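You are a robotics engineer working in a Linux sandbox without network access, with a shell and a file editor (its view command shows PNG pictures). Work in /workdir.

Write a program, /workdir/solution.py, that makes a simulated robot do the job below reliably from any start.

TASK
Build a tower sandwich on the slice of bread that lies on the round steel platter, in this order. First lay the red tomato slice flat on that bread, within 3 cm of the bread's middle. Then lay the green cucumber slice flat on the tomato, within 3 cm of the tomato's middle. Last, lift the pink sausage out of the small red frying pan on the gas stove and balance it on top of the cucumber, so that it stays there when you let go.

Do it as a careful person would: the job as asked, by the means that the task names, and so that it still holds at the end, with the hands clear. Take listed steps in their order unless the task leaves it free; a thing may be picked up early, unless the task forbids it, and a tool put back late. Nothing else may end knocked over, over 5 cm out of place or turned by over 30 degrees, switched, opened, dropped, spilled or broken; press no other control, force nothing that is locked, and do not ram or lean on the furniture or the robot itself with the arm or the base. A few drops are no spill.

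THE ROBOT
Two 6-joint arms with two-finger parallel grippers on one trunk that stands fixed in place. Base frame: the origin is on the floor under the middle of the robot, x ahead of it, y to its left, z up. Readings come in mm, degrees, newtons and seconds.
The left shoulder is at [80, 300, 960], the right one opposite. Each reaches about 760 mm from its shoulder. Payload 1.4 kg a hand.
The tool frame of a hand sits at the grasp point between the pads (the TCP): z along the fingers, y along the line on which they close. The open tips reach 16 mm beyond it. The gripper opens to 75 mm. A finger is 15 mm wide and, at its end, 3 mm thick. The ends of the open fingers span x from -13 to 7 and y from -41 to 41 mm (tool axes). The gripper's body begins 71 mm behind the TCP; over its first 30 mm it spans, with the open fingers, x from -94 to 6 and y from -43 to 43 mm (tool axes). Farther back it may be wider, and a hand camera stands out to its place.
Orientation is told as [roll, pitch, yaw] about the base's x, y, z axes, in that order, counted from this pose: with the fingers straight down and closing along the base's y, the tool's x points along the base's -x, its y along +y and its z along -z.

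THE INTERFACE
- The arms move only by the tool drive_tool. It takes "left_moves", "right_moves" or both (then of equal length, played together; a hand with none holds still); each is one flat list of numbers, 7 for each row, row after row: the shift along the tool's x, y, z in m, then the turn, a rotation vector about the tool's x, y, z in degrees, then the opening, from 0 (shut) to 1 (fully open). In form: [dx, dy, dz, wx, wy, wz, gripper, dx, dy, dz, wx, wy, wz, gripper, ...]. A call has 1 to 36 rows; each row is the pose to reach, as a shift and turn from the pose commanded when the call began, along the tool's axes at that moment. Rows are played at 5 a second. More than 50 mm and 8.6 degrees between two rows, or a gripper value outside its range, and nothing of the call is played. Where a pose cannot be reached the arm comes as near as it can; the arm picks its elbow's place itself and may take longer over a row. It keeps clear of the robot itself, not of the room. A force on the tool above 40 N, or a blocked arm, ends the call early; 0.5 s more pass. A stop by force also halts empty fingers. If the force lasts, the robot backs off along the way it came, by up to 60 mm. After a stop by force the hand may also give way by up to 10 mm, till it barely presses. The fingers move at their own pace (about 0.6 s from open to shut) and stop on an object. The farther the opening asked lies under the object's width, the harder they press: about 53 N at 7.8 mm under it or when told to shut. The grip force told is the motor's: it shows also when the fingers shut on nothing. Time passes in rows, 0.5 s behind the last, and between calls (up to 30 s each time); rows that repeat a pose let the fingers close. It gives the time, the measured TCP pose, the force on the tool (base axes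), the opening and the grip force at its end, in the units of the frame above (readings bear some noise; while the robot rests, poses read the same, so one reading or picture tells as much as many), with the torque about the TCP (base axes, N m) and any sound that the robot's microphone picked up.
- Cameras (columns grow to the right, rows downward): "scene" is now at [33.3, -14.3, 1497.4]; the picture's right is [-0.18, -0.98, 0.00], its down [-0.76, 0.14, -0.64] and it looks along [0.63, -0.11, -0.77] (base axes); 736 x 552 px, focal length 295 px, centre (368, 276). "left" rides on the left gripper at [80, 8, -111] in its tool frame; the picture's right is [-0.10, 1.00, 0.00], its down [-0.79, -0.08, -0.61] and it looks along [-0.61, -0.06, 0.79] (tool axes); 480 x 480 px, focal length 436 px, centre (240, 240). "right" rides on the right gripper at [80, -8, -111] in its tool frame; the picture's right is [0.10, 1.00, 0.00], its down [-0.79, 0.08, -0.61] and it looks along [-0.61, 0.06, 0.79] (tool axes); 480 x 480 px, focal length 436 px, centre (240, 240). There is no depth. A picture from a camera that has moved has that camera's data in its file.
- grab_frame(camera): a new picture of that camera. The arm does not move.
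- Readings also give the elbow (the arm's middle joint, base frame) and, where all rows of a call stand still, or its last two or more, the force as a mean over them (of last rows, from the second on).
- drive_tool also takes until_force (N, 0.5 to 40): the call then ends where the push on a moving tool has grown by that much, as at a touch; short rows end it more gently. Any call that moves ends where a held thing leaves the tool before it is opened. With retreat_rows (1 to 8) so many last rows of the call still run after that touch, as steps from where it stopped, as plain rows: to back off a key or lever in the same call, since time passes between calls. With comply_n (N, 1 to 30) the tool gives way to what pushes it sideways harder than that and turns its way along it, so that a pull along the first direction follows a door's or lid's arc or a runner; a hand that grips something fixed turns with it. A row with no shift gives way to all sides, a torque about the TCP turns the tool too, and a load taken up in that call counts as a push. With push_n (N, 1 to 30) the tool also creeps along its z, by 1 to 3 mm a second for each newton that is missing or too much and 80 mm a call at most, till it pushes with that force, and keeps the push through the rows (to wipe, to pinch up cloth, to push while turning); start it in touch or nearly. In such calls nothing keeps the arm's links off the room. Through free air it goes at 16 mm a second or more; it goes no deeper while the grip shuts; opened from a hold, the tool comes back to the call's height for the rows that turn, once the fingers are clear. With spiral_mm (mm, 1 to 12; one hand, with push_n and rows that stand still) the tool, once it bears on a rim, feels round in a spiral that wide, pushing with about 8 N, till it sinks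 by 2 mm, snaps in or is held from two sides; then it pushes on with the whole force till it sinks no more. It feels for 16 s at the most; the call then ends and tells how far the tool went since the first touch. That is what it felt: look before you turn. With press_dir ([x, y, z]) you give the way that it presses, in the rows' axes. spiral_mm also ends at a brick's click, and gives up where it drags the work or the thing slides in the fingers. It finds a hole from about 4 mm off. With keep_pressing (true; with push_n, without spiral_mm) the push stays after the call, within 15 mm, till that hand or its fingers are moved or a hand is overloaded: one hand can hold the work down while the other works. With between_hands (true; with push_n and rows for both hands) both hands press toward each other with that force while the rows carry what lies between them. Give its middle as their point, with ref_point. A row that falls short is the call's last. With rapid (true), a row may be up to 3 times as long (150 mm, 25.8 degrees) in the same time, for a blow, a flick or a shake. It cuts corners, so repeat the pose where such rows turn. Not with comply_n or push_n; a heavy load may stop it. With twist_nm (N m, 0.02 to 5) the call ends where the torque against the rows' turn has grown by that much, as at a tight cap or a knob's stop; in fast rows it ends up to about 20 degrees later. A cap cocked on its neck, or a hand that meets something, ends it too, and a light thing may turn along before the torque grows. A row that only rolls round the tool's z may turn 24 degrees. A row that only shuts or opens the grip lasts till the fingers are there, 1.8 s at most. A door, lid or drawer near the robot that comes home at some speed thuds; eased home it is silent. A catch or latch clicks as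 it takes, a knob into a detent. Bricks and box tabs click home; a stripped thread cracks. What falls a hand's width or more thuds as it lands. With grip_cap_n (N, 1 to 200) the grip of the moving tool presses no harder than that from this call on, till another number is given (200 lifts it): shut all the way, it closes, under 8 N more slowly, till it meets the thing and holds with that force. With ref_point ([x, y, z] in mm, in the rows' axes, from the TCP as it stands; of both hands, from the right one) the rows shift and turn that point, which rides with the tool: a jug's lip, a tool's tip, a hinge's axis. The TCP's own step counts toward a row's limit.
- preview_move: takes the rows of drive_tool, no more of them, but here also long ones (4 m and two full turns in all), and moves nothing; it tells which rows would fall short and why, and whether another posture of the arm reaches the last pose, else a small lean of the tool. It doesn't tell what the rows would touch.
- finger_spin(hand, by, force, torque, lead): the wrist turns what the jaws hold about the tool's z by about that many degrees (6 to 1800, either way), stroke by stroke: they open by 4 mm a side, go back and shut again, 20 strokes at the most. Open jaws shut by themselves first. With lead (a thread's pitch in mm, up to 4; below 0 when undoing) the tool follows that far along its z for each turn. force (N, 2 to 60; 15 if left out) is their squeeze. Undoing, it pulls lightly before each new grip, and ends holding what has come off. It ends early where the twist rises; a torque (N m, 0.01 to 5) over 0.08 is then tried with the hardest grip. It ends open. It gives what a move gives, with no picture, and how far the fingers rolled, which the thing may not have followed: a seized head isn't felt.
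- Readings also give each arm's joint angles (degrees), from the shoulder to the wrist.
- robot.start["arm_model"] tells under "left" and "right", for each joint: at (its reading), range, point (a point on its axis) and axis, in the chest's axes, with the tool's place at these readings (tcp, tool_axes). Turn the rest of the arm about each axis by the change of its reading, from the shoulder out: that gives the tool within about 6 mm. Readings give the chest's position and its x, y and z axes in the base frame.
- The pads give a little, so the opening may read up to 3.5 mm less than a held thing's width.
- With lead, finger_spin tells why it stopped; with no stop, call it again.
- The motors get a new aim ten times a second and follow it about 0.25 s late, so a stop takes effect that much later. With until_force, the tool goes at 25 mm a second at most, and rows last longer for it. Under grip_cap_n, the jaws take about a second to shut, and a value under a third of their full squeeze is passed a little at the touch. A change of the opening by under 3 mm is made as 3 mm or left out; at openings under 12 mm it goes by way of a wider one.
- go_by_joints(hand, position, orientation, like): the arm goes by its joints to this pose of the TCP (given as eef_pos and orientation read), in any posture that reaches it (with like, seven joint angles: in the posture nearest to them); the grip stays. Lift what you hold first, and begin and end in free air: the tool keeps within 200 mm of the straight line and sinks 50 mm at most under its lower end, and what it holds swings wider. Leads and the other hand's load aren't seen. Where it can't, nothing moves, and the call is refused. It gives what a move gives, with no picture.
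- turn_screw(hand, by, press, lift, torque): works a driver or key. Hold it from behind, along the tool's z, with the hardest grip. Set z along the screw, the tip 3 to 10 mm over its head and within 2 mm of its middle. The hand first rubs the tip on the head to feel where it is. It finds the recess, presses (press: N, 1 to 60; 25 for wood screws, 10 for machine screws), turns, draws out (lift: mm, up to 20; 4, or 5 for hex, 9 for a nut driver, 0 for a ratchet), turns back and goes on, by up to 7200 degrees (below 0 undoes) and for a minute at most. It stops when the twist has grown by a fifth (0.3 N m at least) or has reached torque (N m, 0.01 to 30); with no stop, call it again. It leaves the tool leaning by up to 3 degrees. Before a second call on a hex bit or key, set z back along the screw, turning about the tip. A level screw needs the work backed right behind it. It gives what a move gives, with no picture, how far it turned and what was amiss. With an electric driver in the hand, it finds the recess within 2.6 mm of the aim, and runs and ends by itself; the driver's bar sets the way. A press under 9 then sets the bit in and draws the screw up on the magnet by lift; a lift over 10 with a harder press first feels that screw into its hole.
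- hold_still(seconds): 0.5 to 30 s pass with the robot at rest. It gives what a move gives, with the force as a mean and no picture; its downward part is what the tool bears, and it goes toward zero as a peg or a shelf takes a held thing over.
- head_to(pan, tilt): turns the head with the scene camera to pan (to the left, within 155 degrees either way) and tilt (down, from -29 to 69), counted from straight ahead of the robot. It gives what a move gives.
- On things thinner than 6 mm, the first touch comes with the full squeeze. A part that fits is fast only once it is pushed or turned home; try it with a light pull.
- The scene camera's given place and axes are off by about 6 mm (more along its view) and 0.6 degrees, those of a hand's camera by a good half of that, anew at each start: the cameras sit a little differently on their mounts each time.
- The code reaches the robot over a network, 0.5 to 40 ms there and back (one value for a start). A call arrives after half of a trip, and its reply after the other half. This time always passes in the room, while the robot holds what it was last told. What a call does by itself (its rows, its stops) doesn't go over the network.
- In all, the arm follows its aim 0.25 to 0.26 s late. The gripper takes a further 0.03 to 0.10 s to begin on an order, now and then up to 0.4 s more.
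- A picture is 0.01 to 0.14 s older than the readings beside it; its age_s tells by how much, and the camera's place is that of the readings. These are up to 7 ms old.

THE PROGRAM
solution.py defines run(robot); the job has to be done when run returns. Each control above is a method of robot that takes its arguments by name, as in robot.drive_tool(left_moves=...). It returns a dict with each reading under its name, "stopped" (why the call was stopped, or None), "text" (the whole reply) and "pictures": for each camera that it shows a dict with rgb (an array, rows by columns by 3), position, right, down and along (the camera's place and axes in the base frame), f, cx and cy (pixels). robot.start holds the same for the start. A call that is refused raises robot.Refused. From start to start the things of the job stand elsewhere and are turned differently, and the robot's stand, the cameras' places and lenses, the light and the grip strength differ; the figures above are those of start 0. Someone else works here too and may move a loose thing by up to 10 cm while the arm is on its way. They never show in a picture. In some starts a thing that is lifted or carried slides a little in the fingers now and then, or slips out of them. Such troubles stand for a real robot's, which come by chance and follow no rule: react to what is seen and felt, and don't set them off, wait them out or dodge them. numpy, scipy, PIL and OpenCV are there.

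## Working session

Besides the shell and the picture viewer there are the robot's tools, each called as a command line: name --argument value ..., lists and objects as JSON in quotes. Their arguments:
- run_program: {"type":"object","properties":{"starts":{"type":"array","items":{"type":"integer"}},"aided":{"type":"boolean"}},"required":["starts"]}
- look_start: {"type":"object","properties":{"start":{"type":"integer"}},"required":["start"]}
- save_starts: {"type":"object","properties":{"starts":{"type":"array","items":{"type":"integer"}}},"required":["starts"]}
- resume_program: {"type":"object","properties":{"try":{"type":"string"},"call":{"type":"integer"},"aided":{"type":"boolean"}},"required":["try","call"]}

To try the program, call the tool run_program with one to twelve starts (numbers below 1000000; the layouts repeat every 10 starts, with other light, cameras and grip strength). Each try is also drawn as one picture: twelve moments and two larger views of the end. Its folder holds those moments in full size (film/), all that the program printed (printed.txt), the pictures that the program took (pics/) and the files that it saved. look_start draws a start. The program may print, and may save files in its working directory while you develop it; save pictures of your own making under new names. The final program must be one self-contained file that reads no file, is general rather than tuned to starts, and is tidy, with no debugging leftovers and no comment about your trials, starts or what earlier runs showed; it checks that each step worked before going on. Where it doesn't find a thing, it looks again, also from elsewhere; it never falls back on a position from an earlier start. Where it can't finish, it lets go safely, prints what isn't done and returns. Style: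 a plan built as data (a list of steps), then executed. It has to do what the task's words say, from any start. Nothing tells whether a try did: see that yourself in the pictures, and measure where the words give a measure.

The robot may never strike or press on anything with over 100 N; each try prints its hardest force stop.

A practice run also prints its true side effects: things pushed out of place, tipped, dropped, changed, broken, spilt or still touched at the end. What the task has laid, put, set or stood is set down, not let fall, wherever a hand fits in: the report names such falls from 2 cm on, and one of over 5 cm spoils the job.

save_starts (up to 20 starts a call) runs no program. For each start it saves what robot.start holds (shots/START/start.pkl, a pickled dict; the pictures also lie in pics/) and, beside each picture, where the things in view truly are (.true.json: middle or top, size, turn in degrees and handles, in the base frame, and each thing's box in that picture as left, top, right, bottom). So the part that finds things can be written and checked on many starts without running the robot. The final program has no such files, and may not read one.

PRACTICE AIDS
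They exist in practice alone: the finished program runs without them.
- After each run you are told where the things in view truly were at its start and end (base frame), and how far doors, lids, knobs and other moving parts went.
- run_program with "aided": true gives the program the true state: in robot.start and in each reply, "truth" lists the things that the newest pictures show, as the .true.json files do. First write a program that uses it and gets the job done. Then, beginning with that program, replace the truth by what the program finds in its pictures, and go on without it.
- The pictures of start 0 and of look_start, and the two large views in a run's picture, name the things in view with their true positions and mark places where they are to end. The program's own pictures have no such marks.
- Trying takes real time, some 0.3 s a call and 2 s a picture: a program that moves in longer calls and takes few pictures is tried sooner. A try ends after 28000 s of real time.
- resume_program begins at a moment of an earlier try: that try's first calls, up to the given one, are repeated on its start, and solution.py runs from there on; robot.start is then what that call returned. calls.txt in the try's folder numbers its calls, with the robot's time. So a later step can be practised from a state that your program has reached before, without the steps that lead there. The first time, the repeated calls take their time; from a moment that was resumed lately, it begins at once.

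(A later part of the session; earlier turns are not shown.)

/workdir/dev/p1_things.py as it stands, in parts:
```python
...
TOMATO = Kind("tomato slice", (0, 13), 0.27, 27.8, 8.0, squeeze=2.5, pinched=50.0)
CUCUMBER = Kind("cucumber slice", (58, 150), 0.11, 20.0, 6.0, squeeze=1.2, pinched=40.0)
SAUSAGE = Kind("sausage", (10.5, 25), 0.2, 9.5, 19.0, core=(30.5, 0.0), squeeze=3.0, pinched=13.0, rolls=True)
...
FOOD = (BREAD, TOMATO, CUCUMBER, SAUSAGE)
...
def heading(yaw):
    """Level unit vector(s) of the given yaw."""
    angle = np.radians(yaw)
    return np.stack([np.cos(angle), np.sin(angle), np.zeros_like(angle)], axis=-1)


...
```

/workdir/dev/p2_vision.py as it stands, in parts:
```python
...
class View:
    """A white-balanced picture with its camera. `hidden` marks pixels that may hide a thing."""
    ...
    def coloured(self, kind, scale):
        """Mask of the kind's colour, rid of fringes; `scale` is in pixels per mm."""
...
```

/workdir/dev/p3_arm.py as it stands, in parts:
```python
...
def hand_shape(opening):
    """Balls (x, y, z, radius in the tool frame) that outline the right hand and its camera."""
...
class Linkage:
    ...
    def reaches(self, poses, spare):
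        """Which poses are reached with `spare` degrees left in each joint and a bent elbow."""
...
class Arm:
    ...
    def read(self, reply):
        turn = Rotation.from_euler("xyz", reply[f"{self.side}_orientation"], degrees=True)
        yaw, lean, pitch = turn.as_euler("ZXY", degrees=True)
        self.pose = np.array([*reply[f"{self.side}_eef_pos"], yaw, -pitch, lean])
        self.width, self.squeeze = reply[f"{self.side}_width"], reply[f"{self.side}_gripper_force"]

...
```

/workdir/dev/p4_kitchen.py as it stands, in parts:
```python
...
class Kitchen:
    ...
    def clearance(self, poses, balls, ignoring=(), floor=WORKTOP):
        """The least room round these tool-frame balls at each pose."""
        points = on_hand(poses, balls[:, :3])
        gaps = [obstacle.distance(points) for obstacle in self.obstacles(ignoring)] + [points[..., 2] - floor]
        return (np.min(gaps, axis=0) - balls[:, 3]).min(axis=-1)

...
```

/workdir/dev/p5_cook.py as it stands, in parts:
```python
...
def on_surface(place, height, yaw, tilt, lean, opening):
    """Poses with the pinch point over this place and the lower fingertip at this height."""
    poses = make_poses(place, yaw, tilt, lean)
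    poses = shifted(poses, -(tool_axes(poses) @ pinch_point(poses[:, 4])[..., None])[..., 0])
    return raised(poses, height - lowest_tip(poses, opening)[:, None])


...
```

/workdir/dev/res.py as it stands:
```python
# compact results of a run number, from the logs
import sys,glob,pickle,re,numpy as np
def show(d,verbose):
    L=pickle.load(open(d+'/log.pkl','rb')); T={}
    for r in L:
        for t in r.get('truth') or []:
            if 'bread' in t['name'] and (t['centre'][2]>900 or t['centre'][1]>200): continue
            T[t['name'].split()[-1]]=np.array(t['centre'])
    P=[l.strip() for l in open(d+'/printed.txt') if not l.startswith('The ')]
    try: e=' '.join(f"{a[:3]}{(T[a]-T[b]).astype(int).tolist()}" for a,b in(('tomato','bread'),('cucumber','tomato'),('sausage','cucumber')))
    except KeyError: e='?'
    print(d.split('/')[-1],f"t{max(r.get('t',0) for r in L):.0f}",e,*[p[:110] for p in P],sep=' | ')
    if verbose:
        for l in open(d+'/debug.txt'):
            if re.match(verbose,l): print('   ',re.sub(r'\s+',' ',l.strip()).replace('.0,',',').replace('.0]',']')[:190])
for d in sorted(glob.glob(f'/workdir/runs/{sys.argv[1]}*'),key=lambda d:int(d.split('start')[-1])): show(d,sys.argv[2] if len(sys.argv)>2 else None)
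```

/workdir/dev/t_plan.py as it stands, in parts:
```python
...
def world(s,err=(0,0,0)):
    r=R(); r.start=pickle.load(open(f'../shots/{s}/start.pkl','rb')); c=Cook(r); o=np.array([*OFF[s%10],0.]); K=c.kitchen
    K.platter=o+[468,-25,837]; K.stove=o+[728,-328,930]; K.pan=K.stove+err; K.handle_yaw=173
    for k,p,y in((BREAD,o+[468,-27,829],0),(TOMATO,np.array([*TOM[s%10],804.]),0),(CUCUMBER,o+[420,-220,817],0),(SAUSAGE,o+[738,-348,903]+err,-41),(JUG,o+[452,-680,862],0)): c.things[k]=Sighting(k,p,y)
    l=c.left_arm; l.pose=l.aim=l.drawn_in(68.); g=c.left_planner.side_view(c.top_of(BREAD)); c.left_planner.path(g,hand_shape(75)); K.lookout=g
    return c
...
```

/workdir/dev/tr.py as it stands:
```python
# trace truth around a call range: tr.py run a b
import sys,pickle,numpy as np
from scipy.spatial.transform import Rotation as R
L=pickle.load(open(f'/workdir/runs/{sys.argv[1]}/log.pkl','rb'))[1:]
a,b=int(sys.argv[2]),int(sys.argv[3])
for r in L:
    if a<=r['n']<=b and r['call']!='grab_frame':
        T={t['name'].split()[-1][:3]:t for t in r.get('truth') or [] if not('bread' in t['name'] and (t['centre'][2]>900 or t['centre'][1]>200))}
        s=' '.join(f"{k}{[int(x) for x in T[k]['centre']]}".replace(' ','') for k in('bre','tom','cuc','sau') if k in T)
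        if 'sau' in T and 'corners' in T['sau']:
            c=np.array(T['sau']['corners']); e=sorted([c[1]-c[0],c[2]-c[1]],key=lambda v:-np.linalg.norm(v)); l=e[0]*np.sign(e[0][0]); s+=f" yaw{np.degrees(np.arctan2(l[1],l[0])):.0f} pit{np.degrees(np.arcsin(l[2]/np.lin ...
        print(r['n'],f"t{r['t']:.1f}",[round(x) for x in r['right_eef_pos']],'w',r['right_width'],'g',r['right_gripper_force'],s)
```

View /workdir/view/a.png

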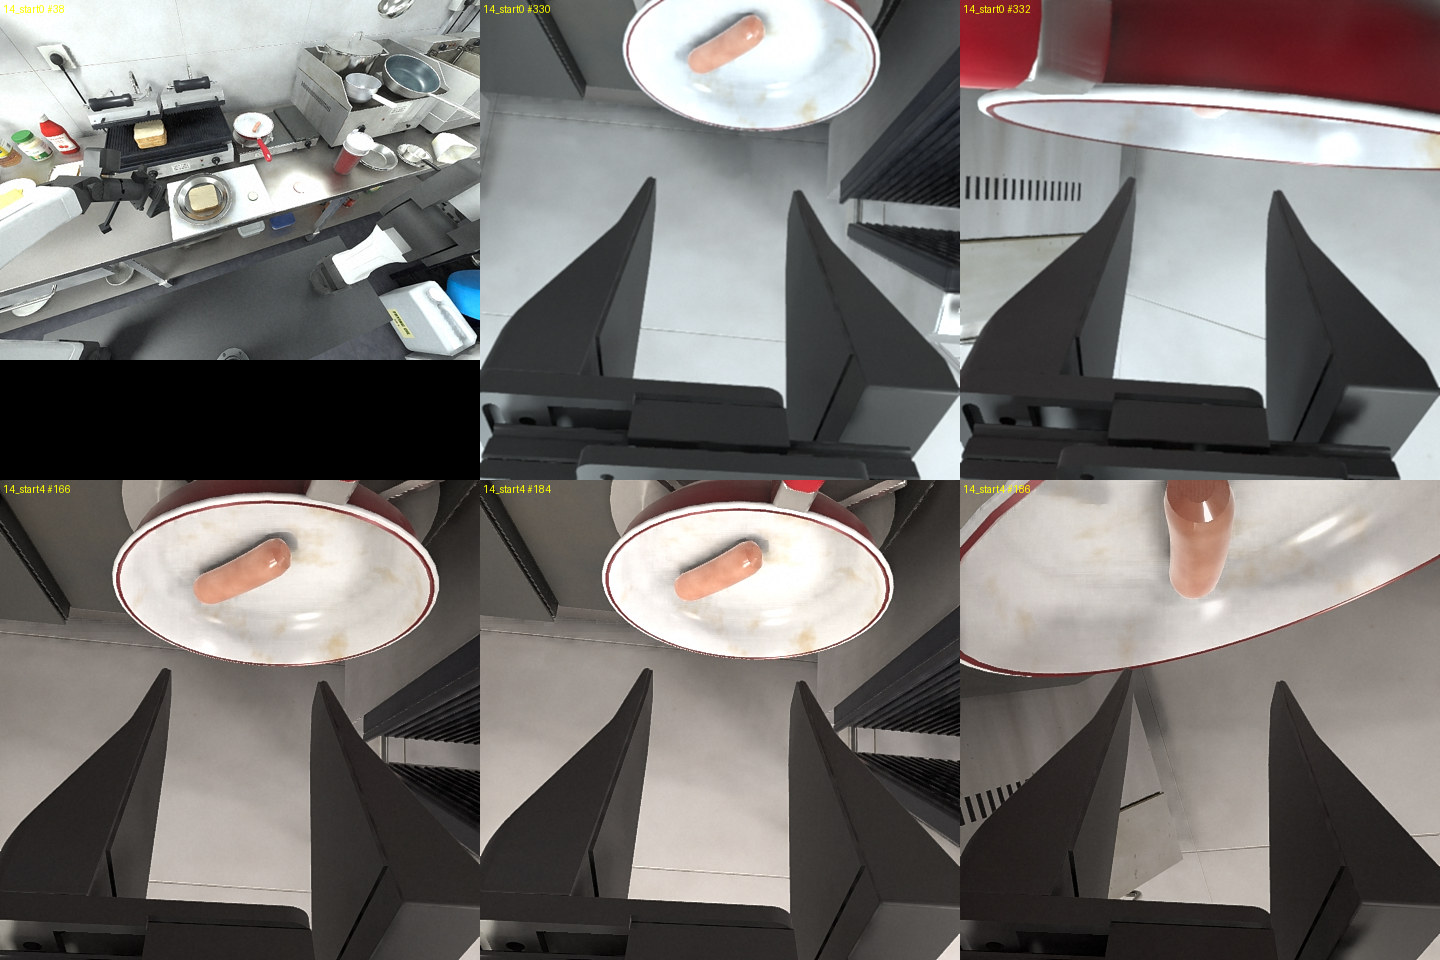

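```bash
cd /workdir/dev; cat t_plan.py | head -60; cat base.py
```

```text
import pickle,time,sys
exec(''.join(open(f).read() for f in ('p1_things.py','p2_vision.py','p3_arm.py','p4_kitchen.py','p5_cook.py')))
np.set_printoptions(suppress=True,precision=0,linewidth=220)
class R: pass
TOM=[(410,-439),(452,-552),(363,-488),(360,-377),(491,-456),(412,-505),(381,-441),(473,-439),(224,-364),(343,-414)]
OFF=[(0,0),(0,0),(-100,0),(-100,0),(0,50),(0,0),(-50,50),(-50,50),(-150,50),(-100,0)]
def world(s,err=(0,0,0)):
    r=R(); r.start=pickle.load(open(f'../shots/{s}/start.pkl','rb')); c=Cook(r); o=np.array([*OFF[s%10],0.]); K=c.kitchen
    K.platter=o+[468,-25,837]; K.stove=o+[728,-328,930]; K.pan=K.stove+err; K.handle_yaw=173
    for k,p,y in((BREAD,o+[468,-27,829],0),(TOMATO,np.array([*TOM[s%10],804.]),0),(CUCUMBER,o+[420,-220,817],0),(SAUSAGE,o+[738,-348,903]+err,-41),(JUG,o+[452,-680,862],0)): c.things[k]=Sighting(k,p,y)
    l=c.left_arm; l.pose=l.aim=l.drawn_in(68.); g=c.left_planner.side_view(c.top_of(BREAD)); c.left_planner.path(g,hand_shape(75)); K.lookout=g
    return c
def sim(c,verbose=True):
    P=c.planner; a=c.arm
    def go(g):
        p=P.path(g,c.outline()); a.pose=a.aim=g; return f'{max(q[2] for q in p):.0f}'
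    for st in PLAN:
        t0=time.time(); a.pose=a.aim=a.drawn_in(-88.); a.width=opening_for(st.thing); o=[]; goal=c.top_of(st.base); seen=c.things[st.thing]
        try:
            v=P.viewpoint(seen,a.azimuth(seen.middle),c.outline()); o+=['view',v[3:5],go(v)]
            g=P.grip(seen,goal); o+=['grip',g,go(hovering(g,st.thing))]; g=P.grip(seen,goal,like=g)
            c.load=Load(st.thing,g,(seen.middle-g[:3])@tool_axes(g),st.thing.width); del c.things[st.thing]; a.width=st.thing.pinch
            l=P.lay(st.thing,goal,g,6); o+=['lay',l[3:].round(),go(hovering(l,st.thing))]
            c.load=None; c.things[st.thing]=Sighting(st.thing,goal+UP*st.thing.height/2,l[3]); a.width=75
            v=P.viewpoint(c.things[BREAD],l[3],c.outline()); o+=['insp',v[2:5],go(v)]
            go(a.drawn_in(np.clip(a.azimuth(a.pose),-40,30)))
        except Trouble as e:
            o+=['TROUBLE',e]; c.load=None; c.things[st.thing]=Sighting(st.thing,goal+UP*st.thing.height/2,0)
        if verbose or 'TROUBLE' in [x for x in o if isinstance(x,str)]: print(st.thing.name[:3],*o,f'{time.time()-t0:.1f}s')
if __name__=='__main__':
  for s in (0,1,2,4,7,8): c=world(s); print('layout',s,'left',c.kitchen.lookout); sim(c)
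import numpy as np, pickle, time
from scipy.spatial.transform import Rotation as Rot
from scipy.optimize import least_squares
R0 = np.diag([-1.0, 1.0, -1.0])
def rot_of(rpy): return Rot.from_euler('xyz', rpy, degrees=True).as_matrix() @ R0
def rpy_of(R): return Rot.from_matrix(R @ R0.T).as_euler('xyz', degrees=True)
def rv(v): return Rot.from_rotvec(v).as_matrix()
class Kin:
    def __init__(s, start, hand):
        m = start['arm_model'][hand]
        s.idx=[0,1,3,4,5,6]
        s.at=np.array(m['at'])[s.idx]; s.rng=np.array(m['range'])[s.idx]
        C=np.array(start['chest axes']).T; c=np.array(start['chest position'])
        s.pt=np.array(m['point'])[s.idx]@C.T+c; s.ax=np.array(m['axis'])[s.idx]@C.T
        s.ax/=np.linalg.norm(s.ax,axis=1)[:,None]
        s.tcp=C@np.array(m['tcp'])+c; s.R=Rot.from_matrix(C@np.array(m['tool_axes']).T).as_matrix()
    def fk(s,q,full=False):
        R=np.eye(3); t=np.zeros(3); pts=[]; axs=[]
        for p,a,d in zip(s.pt,s.ax,np.radians(np.asarray(q)-s.at)):
            pts.append(R@p+t); axs.append(R@a)
            Q=rv(a*d); t=t+R@(p-Q@p); R=R@Q
        if full: return R@s.tcp+t,R@s.R,np.array(pts),np.array(axs)
        return R@s.tcp+t,R@s.R
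    def ik(s,p,R,q0=None):
        q=np.array(s.at if q0 is None else q0,float)
        for i in range(60):
            P,Q,pts,axs=s.fk(q,True)
            e=np.r_[p-P,200*Rot.from_matrix(R@Q.T).as_rotvec()]
            if np.linalg.norm(e)<0.05: break
            J=np.vstack([np.cross(axs,P-pts).T,200*axs.T])
            dq=np.degrees(np.linalg.solve(J.T@J+100*np.eye(6),J.T@e))
            dq*=min(1,20/np.abs(dq).max())
            q=np.clip(q+dq,s.rng[:,0],s.rng[:,1])
        return q,np.linalg.norm(e)
class Hand:
    def __init__(s,robot,name,log):
        s.r=robot; s.n=name; s.log=log; s.last=robot.start
        s.p=np.array(robot.start[name+'_eef_pos']); s.R=rot_of(robot.start[name+'_orientation']); s.g=1.0
    def rows(s,p,R,g,step=40,turn=7):
        d=s.R.T@(p-s.p); w=Rot.from_matrix(s.R.T@R).as_rotvec(degrees=True)
        n=max(1,int(np.ceil(max(np.linalg.norm(d)/step,np.linalg.norm(w)/turn))))
        return [float(x) for k in range(1,n+1) for x in [*(d*k/n/1000),*(w*k/n),g]]
    def move(s,p=None,R=None,g=None,step=40,hold=0,**kw):
        p=s.p if p is None else np.array(p,float); R=s.R if R is None else R; g=s.g if g is None else g
        rows=s.rows(p,R,g,step); rows+=rows[-7:]*hold
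        r=s.r.drive_tool(**{s.n+'_moves':rows},**kw)
        s.p,s.R,s.g,s.last=p,R,g,r
        r['cmd']=(p,R); s.log.append(r)
        if kw or getattr(s,'v',0): print(s.n,'cmd',p.round(1),rpy_of(R).round(1),'->',r[s.n+'_eef_pos'],r[s.n+'_orientation'],'F',r[s.n+'_ft_force'],'w',r[s.n+'_width'],'t',r['t'],(r['stopped'] or '')[:60])
        return r
    def shot(s,cam=None):
        r=s.r.grab_frame(camera=cam or s.n); s.log.append(r); return r
```

```bash
cd /workdir/dev; sed -i 's/st.thing.pinch$/st.thing.pinched/' t_plan.py; cat > t_far.py <<'E'
from t_plan import *
c=world(0); L=c.arm.linkage
print(L.pivots,L.hinges,L.limits,L.tcp,L.rest,sep='\n')
def bend(poses):
    out=np.zeros(len(poses))
    for sp in (-2,0,2,4,6,10): out[L.reaches(poses,sp)]=22+3*sp
    return out
for s,err in ((0,(0,0,0)),(4,(12,4,9)),(0,(15,-5,5))):
    c=world(s,np.array(err,float)); L=c.arm.linkage; K=c.kitchen; seen=c.things[SAUSAGE]; print('layout',s,err)
    for lean in (0,8,16):
      for dy in (-20,-10,0,10,20,30):
        row=[]
        for short in (0,14,24):
            tilt=np.arange(20,66,1.); yaw=seen.yaw+dy+0*tilt
            poses=on_surface(seen.middle-short*heading(seen.yaw+0*tilt),seen.foot,yaw,tilt,lean+0*tilt,40)
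            ok=L.reaches(poses,2)
            if ok.any():
                i=ok.argmax(); cl=K.clearance(poses[i:i+1],hand_shape(40),FOOD,floor=0)[0]; row.append(f't{tilt[i]:.0f} c{cl:3.0f}')
            else: row.append('   --   ')
        print(f' lean{lean} dy{dy:3d}',' | '.join(row))
E
python3 t_far.py
```

```text
[[  60. -300.  919.]
 [  78. -292.  960.]
 [  95. -284. 1223.]
 [ 324. -183. 1254.]
 [ 360. -166. 1180.]
 [ 324. -182. 1145.]]
[[ 0.  0.  1.]
 [-0.  1.  0.]
 [-0.  1.  0.]
 [-0.  1.  0.]
 [-1. -0. -0.]
 [-0.  0. -1.]]
[[-148.  173.]
 [ -88.  118.]
 [   2.  175.]
 [ -88.   88.]
 [   2.  178.]
 [-118.  118.]]
[ 280. -182. 1014.]
[24.  4. 93. 83. 90. 24.]
layout 0 (0, 0, 0)
 lean0 dy-20    --    |    --    |    --   
 lean0 dy-10    --    |    --    | t65 c -1
 lean0 dy  0 t61 c  3 | t59 c  8 | t57 c  6
 lean0 dy 10 t56 c  7 | t53 c 14 | t52 c 12
 lean0 dy 20 t53 c-20 | t50 c-13 | t49 c -7
 lean0 dy 30 t51 c-14 | t49 c-22 | t47 c-28
 lean8 dy-20    --    |    --    |    --   
 lean8 dy-10 t64 c -5 | t61 c  3 | t58 c  1
 lean8 dy  0 t56 c 14 | t53 c 10 | t51 c  8
 lean8 dy 10 t53 c  5 | t50 c 11 | t48 c 11
 lean8 dy 20 t51 c-23 | t48 c-16 | t46 c-12
 lean8 dy 30 t51 c-12 | t48 c-19 | t46 c-23
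 lean16 dy-20    --    | t64 c -2 | t60 c -3
 lean16 dy-10 t56 c 10 | t52 c  7 | t49 c  5
 lean16 dy  0 t51 c 12 | t48 c  8 | t45 c  9
 lean16 dy 10 t49 c -1 | t46 c  5 | t44 c  8
 lean16 dy 20 t49 c-27 | t46 c-22 | t44 c-18
 lean16 dy 30 t50 c -8 | t47 c-14 | t45 c-18
layout 4 (12, 4, 9)
 lean0 dy-20    --    |    --    |    --   
 lean0 dy-10    --    |    --    |    --   
 lean0 dy  0    --    |    --    | t64 c -2
 lean0 dy 10 t62 c  7 | t59 c  7 | t57 c  6
 lean0 dy 20 t57 c-10 | t55 c-11 | t53 c -7
 lean0 dy 30 t55 c-13 | t52 c-22 | t51 c-26
 lean8 dy-20    --    |    --    |    --   
 lean8 dy-10    --    |    --    |    --   
 lean8 dy  0 t64 c  3 | t61 c  1 | t59 c -0
 lean8 dy 10 t58 c  9 | t55 c  6 | t53 c  6
 lean8 dy 20 t55 c-17 | t52 c-14 | t50 c-10
 lean8 dy 30 t54 c-13 | t51 c-20 | t49 c-25
 lean16 dy-20    --    |    --    |    --   
 lean16 dy-10    --    | t63 c -1 | t60 c -3
 lean16 dy  0 t57 c  6 | t54 c  4 | t51 c  3
 lean16 dy 10 t53 c  3 | t50 c  5 | t48 c  6
 lean16 dy 20 t52 c-25 | t49 c-19 | t47 c-15
 lean16 dy 30 t52 c-10 | t50 c-16 | t48 c-20
layout 0 (15, -5, 5)
 lean0 dy-20    --    |    --    |    --   
 lean0 dy-10    --    |    --    |    --   
 lean0 dy  0    --    | t63 c  2 | t61 c  0
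 lean0 dy 10 t60 c  8 | t58 c  8 | t56 c  7
 lean0 dy 20 t57 c-10 | t54 c-12 | t52 c -7
 lean0 dy 30 t55 c-13 | t53 c-20 | t51 c-26
 lean8 dy-20    --    |    --    |    --   
 lean8 dy-10    --    |    --    | t64 c -3
 lean8 dy  0 t62 c  5 | t58 c  5 | t56 c  3
 lean8 dy 10 t57 c  8 | t54 c  7 | t52 c  7
 lean8 dy 20 t55 c-17 | t52 c-14 | t50 c-10
 lean8 dy 30 t55 c-13 | t52 c-20 | t50 c-25
 lean16 dy-20    --    |    --    |    --   
 lean16 dy-10 t63 c  2 | t59 c  0 | t56 c -2
 lean16 dy  0 t56 c  7 | t53 c  4 | t50 c  4
 lean16 dy 10 t53 c  3 | t50 c  5 | t48 c  6
 lean16 dy 20 t53 c-23 | t50 c-18 | t48 c-15
 lean16 dy 30 t54 c-12 | t51 c-17 | t49 c-21
```

```bash
cd /workdir/dev; sed -n '/#186 pic/,/PINCH/p' ../runs/014_start4/debug.txt | sed 's/  */ /g' | cut -c1-140; python3 res.py 014_start2 'GRIP|DOWN.*sau|sight sau|GAUGE sau' | tail -14; python3 res.py 014_start7 'GRIP|DOWN.*sau|sight sau|GAUGE sau|INSPECT' | tail -24; ls ../runs/014_start4/film
```

```text
#186 pic right
sight sausage [ 748.6 -301. 912.7] y137 m0.81 err[10.6 -3. 9.7]
GRIP [ 737.7 -300.1 927.8 -42.4 51. 24. ]
 #187 t281 at [ 735.6 -301.3 946.9 -42.4 52. 24.9] lag [0.2 3.2 4.1] w 47.0 F [-11.4, -0.4, -1.0] 0.0
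 #188 t282 at [ 733.9 -304.8 936.8 -42.9 51.2 24.2] lag [-0.2 1.7 -3. ] w 47.0 F [11.8, 1.0, 1.5] 0.0
 #189 t283 at [ 733.5 -304.1 936.2 -42.8 51.2 24.2] lag [-2.2 0.4 -0.6] w 47.0 F [-7.9, -0.4, -1.2] 0.1
 #190 t284 at [ 737.3 -303.1 941.1 -42.5 51.8 24.9] lag [-0.3 -0.4 7.3] w 47.0 F [4.2, 0.4, 1.1] 0.0
DOWN [ 737.3 -303.1 941.1 -42.5 51.8 24.9] off [-0.4 -3. 13.3] press 10.3 tip 916.4 {'sau': [738.0, -298.0, 903.0]}
 #191 t284 at [ 735.1 -304.9 941.3 -42.8 51.4 24.5] lag [ 1. 1.6 -3.8] w 47.0 F [6.6, 1.3, 0.9] 0.1
 #192 t287 at [ 733. -305.6 940.2 -42.6 50.9 23.9] lag [-1.1 0.9 -4.9] w 28.1 F [0.5, 1.1, -0.2] 0.2
 #193 t288 at [ 733.5 -305.3 940.5 -42.5 51.1 24. ] lag [-1.7 -0.1 -1.6] w 28.1 F [3.9, 0.6, 0.2] 0.0
 #194 t288 at [ 735.1 -304.3 943.4 -42.3 51.4 24.4] lag [-1.1 -0.3 4.3] w 28.1 F [-15.6, -1.0, -1.6] 0.0
 #195 t289 at [ 736.4 -303. 944.6 -42.1 51.7 24.7] lag [-0.3 0.2 8.5] w 28.1 F [1.0, 0.3, 1.3] 0.1
DOWN [ 736.4 -303. 944.6 -42.1 51.7 24.7] off [2.5 1.2 4.4] press 10.1 tip 923.9 {'sau': [738.0, -298.0, 903.0]}
 #196 t290 at [ 734.5 -305.3 942.5 -42.4 51.2 24.2] lag [ 1.2 1.6 -4.7] w 28.1 F [15.5, 1.6, 2.0] 0.0
 #197 t291 at [ 731.9 -306.2 937.5 -42.8 50.5 23.8] lag [-1.4 0.7 -9.7] w 24.1 F [-3.4, 0.7, -2.2] 0.0
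 #198 t293 at [ 732.2 -306.3 937. -42.8 50.7 23.9] lag [ -1.1 0.6 -10.2] w 11.1 F [0.6, -0.5, -1.4] 0.0
 #199 t295 at [ 732.4 -306.4 937.3 -42.6 50.9 23.8] lag [-0.9 0.5 -9.9] w 10.0 F [-0.2, 0.1, -1.7] 0.0
PINCH sau False 10.0 0.0 moved [0. 0. 0.]
    DOWN [ 624. -349.6 910.7 -36.9 36.7 0.2] off [ 1. -0.4 -4.1] press 11.5 tip 893.6 {'sau': [636, -356, 903]}
    sight sausage [ 631.2 -361.8 905.4] y147 m0.94 err[-1.8 0.2 2.4]
    GRIP [ 621.4 -357.3 916.7 -33. 30. 8. ]
    sight sausage [ 628.5 -364.4 906.4] y144 m1.00 err[-4.5 -2.4 3.4]
    GRIP [ 624.5 -363.7 917.7 -33. 30. 8. ]
    DOWN [ 625.3 -363.3 913.9 -33.2 31.7 8.4] off [ 0.8 0.4 -3.8] press 11.1 tip 893.1 {'sau': [633, -362, 903]}
    DOWN [ 627.5 -363. 912. -33.1 32.5 8.7] off [ 2.9 0.6 -4.7] press 10.0 tip 892.7 {'sau': [631, -366, 903]}
    GAUGE sau side gap40 m0.9/0.9 this [-13.7 -41.8 -11.2] all [-10.6 -32.9 -7.8]
    GAUGE sau above gap40 m1.0/1.0 this [13.9 0.7 -3. ] all [ 2.5 -1.5 2.2]
    DOWN [370.5 -25.3 885.9 41.9 32.7 8.6] off [-0.2 -0.1 -0.2] press 0.0 tip 867.6 {'tom': [369, -25, 835], 'bre': [368, -27, 824], 'cuc': [369, -25, 842], 'sau': [373, -24, 872]}
    GAUGE sau side gap16 m1.0/0.9 this [ -8.8 -28.7 -8.7] all [ 2.5 -1.4 2.6]
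    GAUGE sau above gap16 m1.0/0.8 this [14. 0.4 -0.5] all [ 3.4 -0.4 4.4]
    DOWN [369.6 -23.9 878.5 42. 32.7 8.7] off [ 0.2 0.4 -0.3] press 0.0 tip 860.1 {'tom': [369, -25, 835], 'bre': [368, -27, 824], 'cuc': [369, -25, 842], 'sau': [371, -23, 864]}
    sight sausage [370.2 -29.8 867.2] y45 m0.94 err[-6.8 -6.8 14.2]
    sight sausage [ 684.5 -301.9 910.2] y144 m1.00 err[-0.5 3.1 7.2]
    GRIP [ 671.9 -292.6 916.2 -36.4 51. 0. ]
    sight sausage [ 680.1 -301.2 909.5] y141 m0.94 err[-4.9 3.8 6.5]
    GRIP [ 667.5 -291.9 915.5 -36.4 51. 0. ]
    DOWN [ 674.9 -292.9 915.1 -37. 53.3 1.7] off [ 7.4 -1. -0.4] press 9.9 tip 899.2 {'sau': [685, -305, 903]}
    sight sausage [ 685.1 -302.5 909.6] y144 m1.00 err[1.1 3.5 5.6]
    GRIP [ 673. -293.8 916. -35.6 48. 0. ]
    sight sausage [ 680.4 -302.9 909.6] y143 m0.92 err[-3.6 3.1 5.6]
    GRIP [ 668.3 -294.2 916. -35.6 48. 0. ]
    DOWN [ 675.4 -295.2 915.1 -36.5 50.4 1.4] off [ 7.1 -1. -0.9] press 11.7 tip 898.9 {'sau': [684, -306, 904]}
    sight sausage [ 681.2 -306. 911.6] y146 m1.00 err[-2.8 1. 7.6]
    GRIP [ 663.1 -293.8 918. -34.1 48. 0. ]
    sight sausage [ 679.3 -303.2 910. ] y144 m0.97 err[-4.7 3.8 6. ]
    GRIP [ 661.2 -290.9 916.4 -34.1 48. 0. ]
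    DOWN [ 668.1 -291.6 915.2 -34.9 50.2 1.3] off [ 6.9 -0.7 -1.2] press 9.0 tip 899.0 {'sau': [684, -307, 904]}
    GAUGE sau side gap30 m0.8/0.9 this [-17.4 -45.6 -15.6] all [-14.7 -39. -13.6]
    GAUGE sau above gap30 m0.8/1.0 this [ 6.3 -3.4 -6.8] all [-2.3 -5.6 -4.3]
    DOWN [399.3 5.4 884.2 43.2 49.1 0. ] off [ 0.1 0.5 -1. ] press 0.0 tip 868.4 {'tom': [418, 23, 835], 'bre': [418, 23, 824], 'cuc': [417, 19, 842], 'sau': [419, 16, 864]}
    GAUGE sau above gap8 m0.7/0.8 this [ 8.3 -3.5 -9.8] all [-2.4 -5.4 -6.7]
    DOWN [398.9 3.1 874.4 43.1 49.1 0. ] off [-0.4 0.3 0.4] press 0.0 tip 858.6 {'tom': [418, 23, 834], 'bre': [418, 23, 824], 'cuc': [418, 20, 841], 'sau': [419, 15, 858]}
    sight sausage [406.1 11.7 871.2] y45 m1.00 err[-9.9 1.7 17.2]
    INSPECT sausage False {'tom': [418, 23, 834], 'bre': [418, 23, 824], 'cuc': [415, 17, 841], 'sau': [416, 10, 854]}
    sight sausage [418.9 22.2 856.4] y46 m0.89 err[ 2.9 12.2 2.4]
    INSPECT sausage True {'tom': [418, 23, 834], 'bre': [418, 23, 824], 'cuc': [415, 17, 841], 'sau': [416, 10, 854]}
00_0s.png
01_27s.png
02_59s.png
03_85s.png
04_113s.png
05_139s.png
06_191s.png
07_231s.png
08_267s.png
09_327s.png
10_400s.png
11_423s.png
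```

```bash
cd /workdir/dev; cat > desc.py <<'E'
import sys,glob,re,numpy as np
for d in sorted(glob.glob(f'/workdir/runs/{sys.argv[1]}*')):
    seq=[]
    for l in open(d+'/debug.txt'):
        m=re.match(r'  #(\d+) t\d+ at \[(.*?)\] lag \[(.*?)\] w \S+ F \[(.*?)\]',l)
        if m: seq.append((np.array(m[2].split(),float),np.array(m[3].split(),float),np.array(m[4].split(','),float)))
        elif l.startswith('DOWN'):
            p=re.search(r'press (\S+)',l)[1]; r=np.hypot(seq[-1][0][0]-60,seq[-1][0][1]+300) if seq else 0
            if seq and re.search(sys.argv[2],l): print(d[-6:],f'r{r:.0f} t{seq[-1][0][4]:.0f} p{p}',' '.join(f'{s[0][2]%100:.0f}:{s[1][2]:.0f}/{s[2][2]:.1f}' for s in seq[-8:]))
            seq=[]
        elif not l.startswith('  #'): seq=[]
E
python3 desc.py 014 'press [1-9]' | awk 'NR%1==0' | cut -c1-150
```

```text
start0 r375 t15 p7.1 29:4/1.1 26:5/1.3 24:5/2.3 20:5/2.7 17:4/2.2 15:6/4.4 15:8/5.4 15:11/6.4
start0 r374 t16 p9.6 26:4/1.2 24:5/2.4 21:6/2.3 18:5/1.7 16:6/3.6 16:9/6.5 16:12/5.4 15:14/7.8
start0 r369 t13 p8.7 40:2/1.9 39:4/0.9 35:4/0.4 33:4/1.7 30:5/1.7 30:7/3.7 29:10/6.3 29:13/7.6
start0 r364 t12 p7.2 44:5/2.8 41:5/2.6 38:5/2.2 35:5/1.7 33:5/1.6 30:6/3.1 30:9/3.9 30:12/7.1
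start0 r367 t12 p7.0 41:2/1.3 39:3/0.5 38:5/1.8 34:4/1.2 32:4/1.5 30:5/3.5 30:8/4.2 30:11/5.9
start0 r368 t12 p7.9 44:5/1.3 40:5/1.1 38:5/2.2 35:5/1.2 31:4/1.8 30:6/2.7 30:10/3.7 30:12/6.6
start0 r365 t13 p9.2 41:5/2.6 38:4/1.2 35:5/2.1 32:5/1.3 30:5/2.9 29:8/4.8 29:11/7.1 29:14/8.8
start2 r354 t0 p8.9 29:4/1.1 26:4/1.8 24:5/0.8 20:4/1.5 18:5/2.4 17:8/4.4 17:10/5.2 17:13/5.6
start2 r360 t0 p9.5 29:5/2.2 25:4/1.6 22:4/2.0 19:4/1.6 17:5/1.7 17:8/5.3 17:11/5.8 17:14/6.3
start2 r274 t0 p6.0 45:3/1.2 43:4/2.7 39:3/1.1 36:3/2.3 33:3/2.0 30:3/1.9 30:6/4.1 30:9/6.6
start2 r574 t40 p10.7 21:4/1.9 17:3/0.5 17:6/1.1 12:4/1.4 11:6/4.2 10:9/5.7 10:12/5.1 10:14/6.3
start2 r566 t36 p11.2 23:4/1.5 18:2/1.6 16:3/1.6 11:1/1.0 11:4/3.7 11:7/3.8 11:10/5.5 10:12/5.7
start2 r566 t37 p11.5 20:-0/1.4 18:0/1.7 15:1/1.5 11:-0/2.7 11:3/3.9 11:6/5.0 11:8/4.8 11:11/5.2
start2 r569 t32 p11.1 23:-1/1.2 21:1/2.6 19:2/1.2 15:0/2.8 15:3/3.3 15:6/3.7 14:9/5.1 14:12/5.7
start2 r571 t32 p10.0 17:2/-0.4 16:5/-0.7 18:9/2.6 14:8/1.7 13:10/3.8 12:13/6.3 12:16/7.0 12:18/6.8
start4 r457 t22 p8.2 33:7/2.2 29:5/1.7 27:6/1.8 24:7/1.5 22:7/2.3 21:10/3.6 21:12/5.3 21:15/7.0
start4 r457 t22 p8.6 32:6/2.0 29:5/1.9 27:6/2.1 24:6/1.6 20:6/3.8 20:9/3.6 20:12/5.0 20:15/7.5
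start4 r381 t22 p9.4 45:4/1.2 42:4/1.8 39:4/1.4 36:4/2.1 34:5/2.2 34:8/5.5 34:11/7.8 34:14/9.2
start4 r381 t21 p7.4 46:4/1.7 43:4/0.7 40:4/1.9 38:5/3.3 35:5/1.8 33:6/2.9 33:9/5.7 33:12/7.5
start4 r677 t52 p10.3 47:4/-1.0 37:-3/1.5 36:-1/-1.2 41:7/1.1
start4 r676 t52 p10.1 41:-4/0.9 40:-5/-0.2 40:-2/0.2 43:4/-1.6 45:8/1.3
start7 r434 t18 p8.8 32:7/1.3 28:6/1.0 25:6/1.9 22:6/2.0 20:6/2.3 20:9/3.1 19:12/5.6 19:15/7.3
start7 r338 t12 p9.1 44:5/2.1 40:4/1.8 38:5/2.4 34:4/1.3 32:5/1.7 32:8/4.3 32:10/6.0 32:13/8.9
start7 r622 t53 p11.8 30:10/1.7 19:3/1.1 19:5/1.5 15:4/2.5 15:8/2.9 15:11/4.2 15:13/2.2 15:16/3.7
start7 r615 t53 p9.9 27:6/-1.4 26:8/1.0 21:6/2.4 17:5/2.6 15:6/3.2 15:9/3.5 16:12/3.2 15:15/3.8
start7 r615 t50 p11.7 28:5/-1.3 29:9/1.5 21:4/2.1 15:1/1.7 15:3/0.1 15:7/2.5 15:10/2.3 15:12/3.4
start7 r608 t50 p9.0 30:8/2.4 23:4/0.8 23:8/0.6 23:10/2.3 15:5/2.0 16:9/2.6 15:11/2.1 15:14/3.8
start8 r178 t-0 p5.5 31:2/2.2 28:2/1.8 25:2/1.4 22:2/1.5 19:2/2.3 16:2/2.8 16:5/6.3 15:7/9.2
start8 r178 t1 p5.8 32:2/2.5 29:2/2.2 26:2/1.8 23:2/1.9 20:2/2.1 17:2/2.9 17:5/6.7 17:8/9.7
start8 r247 t-0 p6.1 46:3/1.7 43:4/1.8 39:3/1.7 36:3/1.4 33:3/1.9 31:4/2.0 30:6/5.0 30:9/6.4
start8 r250 t0 p6.4 39:1/0.6 37:2/0.5 35:3/1.3 32:3/2.3 30:4/1.4 30:7/5.9 29:9/7.5
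start8 r526 t30 p9.4 37:8/2.0 31:5/2.1 28:4/2.4 20:-1/1.9 18:0/3.8 17:3/4.5 17:6/4.7 17:9/4.5
start8 r527 t30 p11.0 31:6/1.7 25:3/0.9 22:4/1.1 18:2/1.6 18:5/4.0 17:7/4.7 17:10/5.2 17:13/7.0
```

```bash
cd /workdir/dev; cat > side.py <<'E'
# crops of left pictures with masks: side.py RUN n...
import sys,pickle
from PIL import Image,ImageDraw
exec(''.join(open(f).read() for f in ('p1_things.py','p2_vision.py','p3_arm.py')))
tiles=[]
for arg in sys.argv[1:]:
    run,ns=arg.split(':'); L=pickle.load(open(f'/workdir/runs/{run}/log.pkl','rb'))[1:]
    P=[r for r in L if r['call']=='grab_frame' and 'left' in r['pictures']]
    for n in ns.split(','):
        r=P[int(n)]; p=r['pictures']['left']; v=View(p); sc=436/320
        m=v.coloured(TOMATO,sc); ys,xs=np.nonzero(m[:240,100:380]); cx,cy=int(np.median(xs))+100,int(np.median(ys))+15
        a=p['rgb'].copy(); b=a.copy()
        for k,c in((TOMATO,(255,0,255)),(CUCUMBER,(0,255,0)),(SAUSAGE,(0,0,255))): b[v.coloured(k,sc)>0]=c
        crop=lambda x:np.array(Image.fromarray(x).crop((cx-75,cy-50,cx+75,cy+70)).resize((300,240),Image.BICUBIC))
        t=Image.fromarray(np.vstack([crop(a),crop(b)])); ImageDraw.Draw(t).text((2,2),f"{run} #{r['n']}",fill=(255,255,0)); tiles.append(np.array(t))
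while len(tiles)%5: tiles.append(tiles[0]*0)
Image.fromarray(np.vstack([np.hstack(tiles[i:i+5]) for i in range(0,len(tiles),5)])).save('/workdir/view/a.png')
E
python3 side.py 014_start8:-4,-3,-2,-1 014_start2:-4,-2,-1 014_start7:-4,-2,-1
```

```text
(no output)
```

View /workdir/view/a.png

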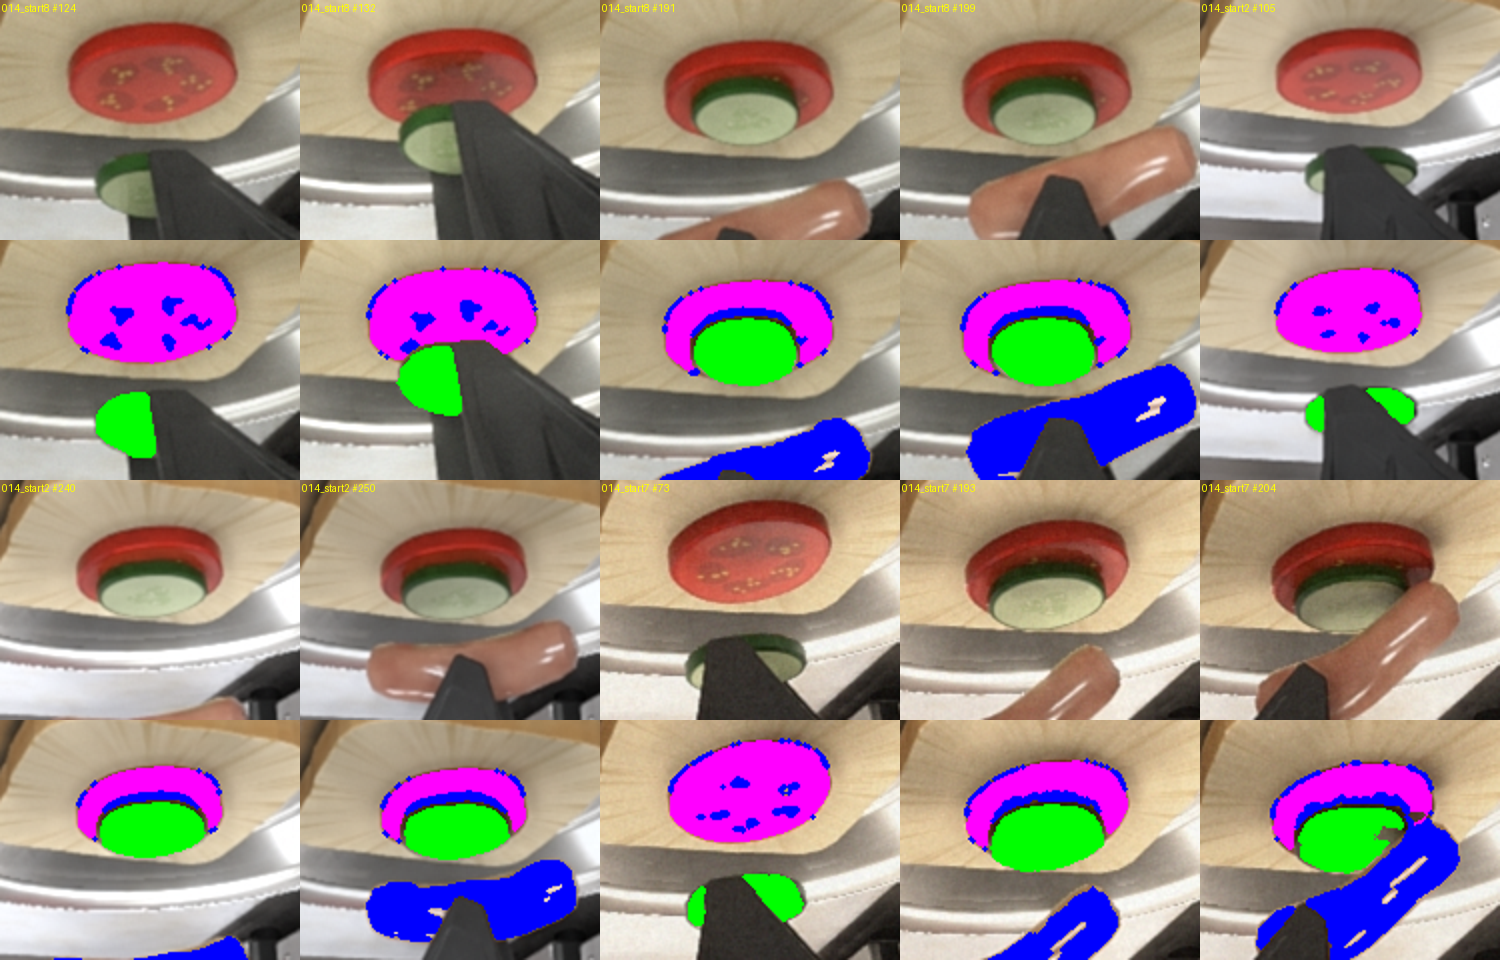

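```bash
cd /workdir/dev; python3 tr.py 014_start7 187 212 | cut -c1-150 | sed 's/bre[^ ]* //' | awk 'NR<6||NR%3==0'; python3 tr.py 014_start2 234 256 | sed 's/bre[^ ]* //' | awk 'NR<5||NR%4==0'; python3 tr.py 014_start8 186 206 | sed 's/bre[^ ]* //' | awk 'NR<5||NR%4==0'; python3 - <<'E'
import pickle
L=pickle.load(open('/workdir/runs/014_start8/log.pkl','rb'))[1:]
print([t for t in L[170]['truth'] if t['name']=='sausage'] or [t for t in L[160]['truth'] if t['name']=='sausage'])
E
```

```text
187 t278.7 [668, -292, 915] w 47.5 g 0.1 tom[418,23,835] cuc[417,19,842] sau[684,-307,904] yaw-38 pit-1 roll12
188 t279.4 [663, -293, 915] w 47.5 g 0.0 tom[418,23,835] cuc[417,19,842] sau[684,-307,904] yaw-38 pit-1 roll12
189 t282.0 [662, -292, 915] w 23.6 g 0.0 tom[418,23,835] cuc[417,19,842] sau[684,-307,904] yaw-38 pit-1 roll12
190 t284.3 [661, -291, 914] w 12.3 g 3.0 tom[418,23,835] cuc[417,19,842] sau[684,-308,904] yaw-36 pit-1 roll-4
191 t286.4 [643, -280, 952] w 12.3 g 2.9 tom[418,23,835] cuc[417,19,842] sau[664,-298,934] yaw-37 pit-14 roll-8
192 t293.2 [386, -1, 906] w 12.3 g 2.4 tom[418,23,835] cuc[417,19,842] sau[406,7,886] yaw39 pit-15 roll0
197 t295.8 [400, 7, 898] w 12.3 g 2.9 tom[418,23,835] cuc[417,19,842] sau[419,18,878] yaw40 pit-14 roll-4
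200 t298.0 [400, 5, 891] w 12.3 g 2.9 tom[418,23,835] cuc[417,19,842] sau[419,15,872] yaw40 pit-14 roll-4
203 t300.2 [399, 5, 884] w 12.3 g 2.4 tom[418,23,835] cuc[417,19,842] sau[419,16,864] yaw40 pit-13 roll-4
208 t302.7 [399, 3, 874] w 12.3 g 2.4 tom[418,23,834] cuc[418,20,841] sau[419,15,858] yaw39 pit-8 roll10
211 t307.8 [386, -9, 923] w 37.2 g 0.0 tom[418,23,834] cuc[415,17,841] sau[416,10,854] yaw39 pit2 roll-13
234 t312.7 [628, -363, 912] w 25.8 g 0.4 tom[369,-25,835] cuc[369,-25,842] sau[631,-366,903] yaw-34 pit-0 roll-3
235 t313.5 [627, -364, 913] w 25.7 g 0.0 tom[369,-25,835] cuc[369,-25,842] sau[631,-367,903] yaw-34 pit-0 roll0
236 t314.6 [627, -364, 913] w 22.8 g 0.0 tom[369,-25,835] cuc[369,-25,842] sau[631,-366,903] yaw-34 pit-0 roll-3
237 t316.7 [627, -363, 912] w 13.8 g 2.7 tom[369,-25,835] cuc[369,-25,842] sau[631,-366,903] yaw-35 pit1 roll-3
243 t327.6 [371, -27, 897] w 13.3 g 2.4 tom[369,-25,835] cuc[369,-25,842] sau[372,-26,883] yaw42 pit1 roll13
247 t330.5 [371, -26, 888] w 13.3 g 3.0 tom[369,-25,835] cuc[369,-25,842] sau[373,-25,874] yaw41 pit1 roll16
253 t333.6 [369, -24, 880] w 13.3 g 2.6 tom[369,-25,835] cuc[369,-25,842] sau[371,-24,865] yaw42 pit2 roll14
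186 t251.7 [586, -291, 921] w 47.0 g 0.1 tom[318,26,835] cuc[317,26,842] sau[589,-297,904] yaw-42 pit-0 roll13
187 t254.4 [586, -291, 920] w 21.8 g 0.1 tom[318,26,835] cuc[317,26,842] sau[589,-297,904] yaw-42 pit-0 roll13
188 t256.5 [587, -291, 920] w 12.9 g 3.0 tom[318,26,835] cuc[317,26,842] sau[589,-297,904] yaw-42 pit-0 roll10
189 t258.7 [576, -283, 972] w 12.6 g 2.4 tom[318,26,835] cuc[317,26,842] sau[578,-291,953] yaw-41 pit-2 roll-7
195 t268.9 [305, 39, 899] w 12.6 g 1.9 tom[318,26,835] cuc[317,26,842] sau[320,29,878] yaw42 pit0 roll-3
201 t272.0 [306, 42, 892] w 12.6 g 1.7 tom[318,26,835] cuc[317,26,842] sau[322,32,870] yaw42 pit-4 roll-3
205 t275.9 [307, 40, 884] w 24.8 g 0.1 tom[318,26,834] cuc[319,28,841] sau[321,33,855] yaw42 pit3 roll-7
[{'name': 'sausage', 'centre': [589.0, -297.0, 904.0], 'corners': [[609.0, -328.0, 901.0], [620.0, -315.0, 905.0], [568.0, -268.0, 905.0], [556.0, -281.0, 901.0]], 'top_z': 915.0}]
```

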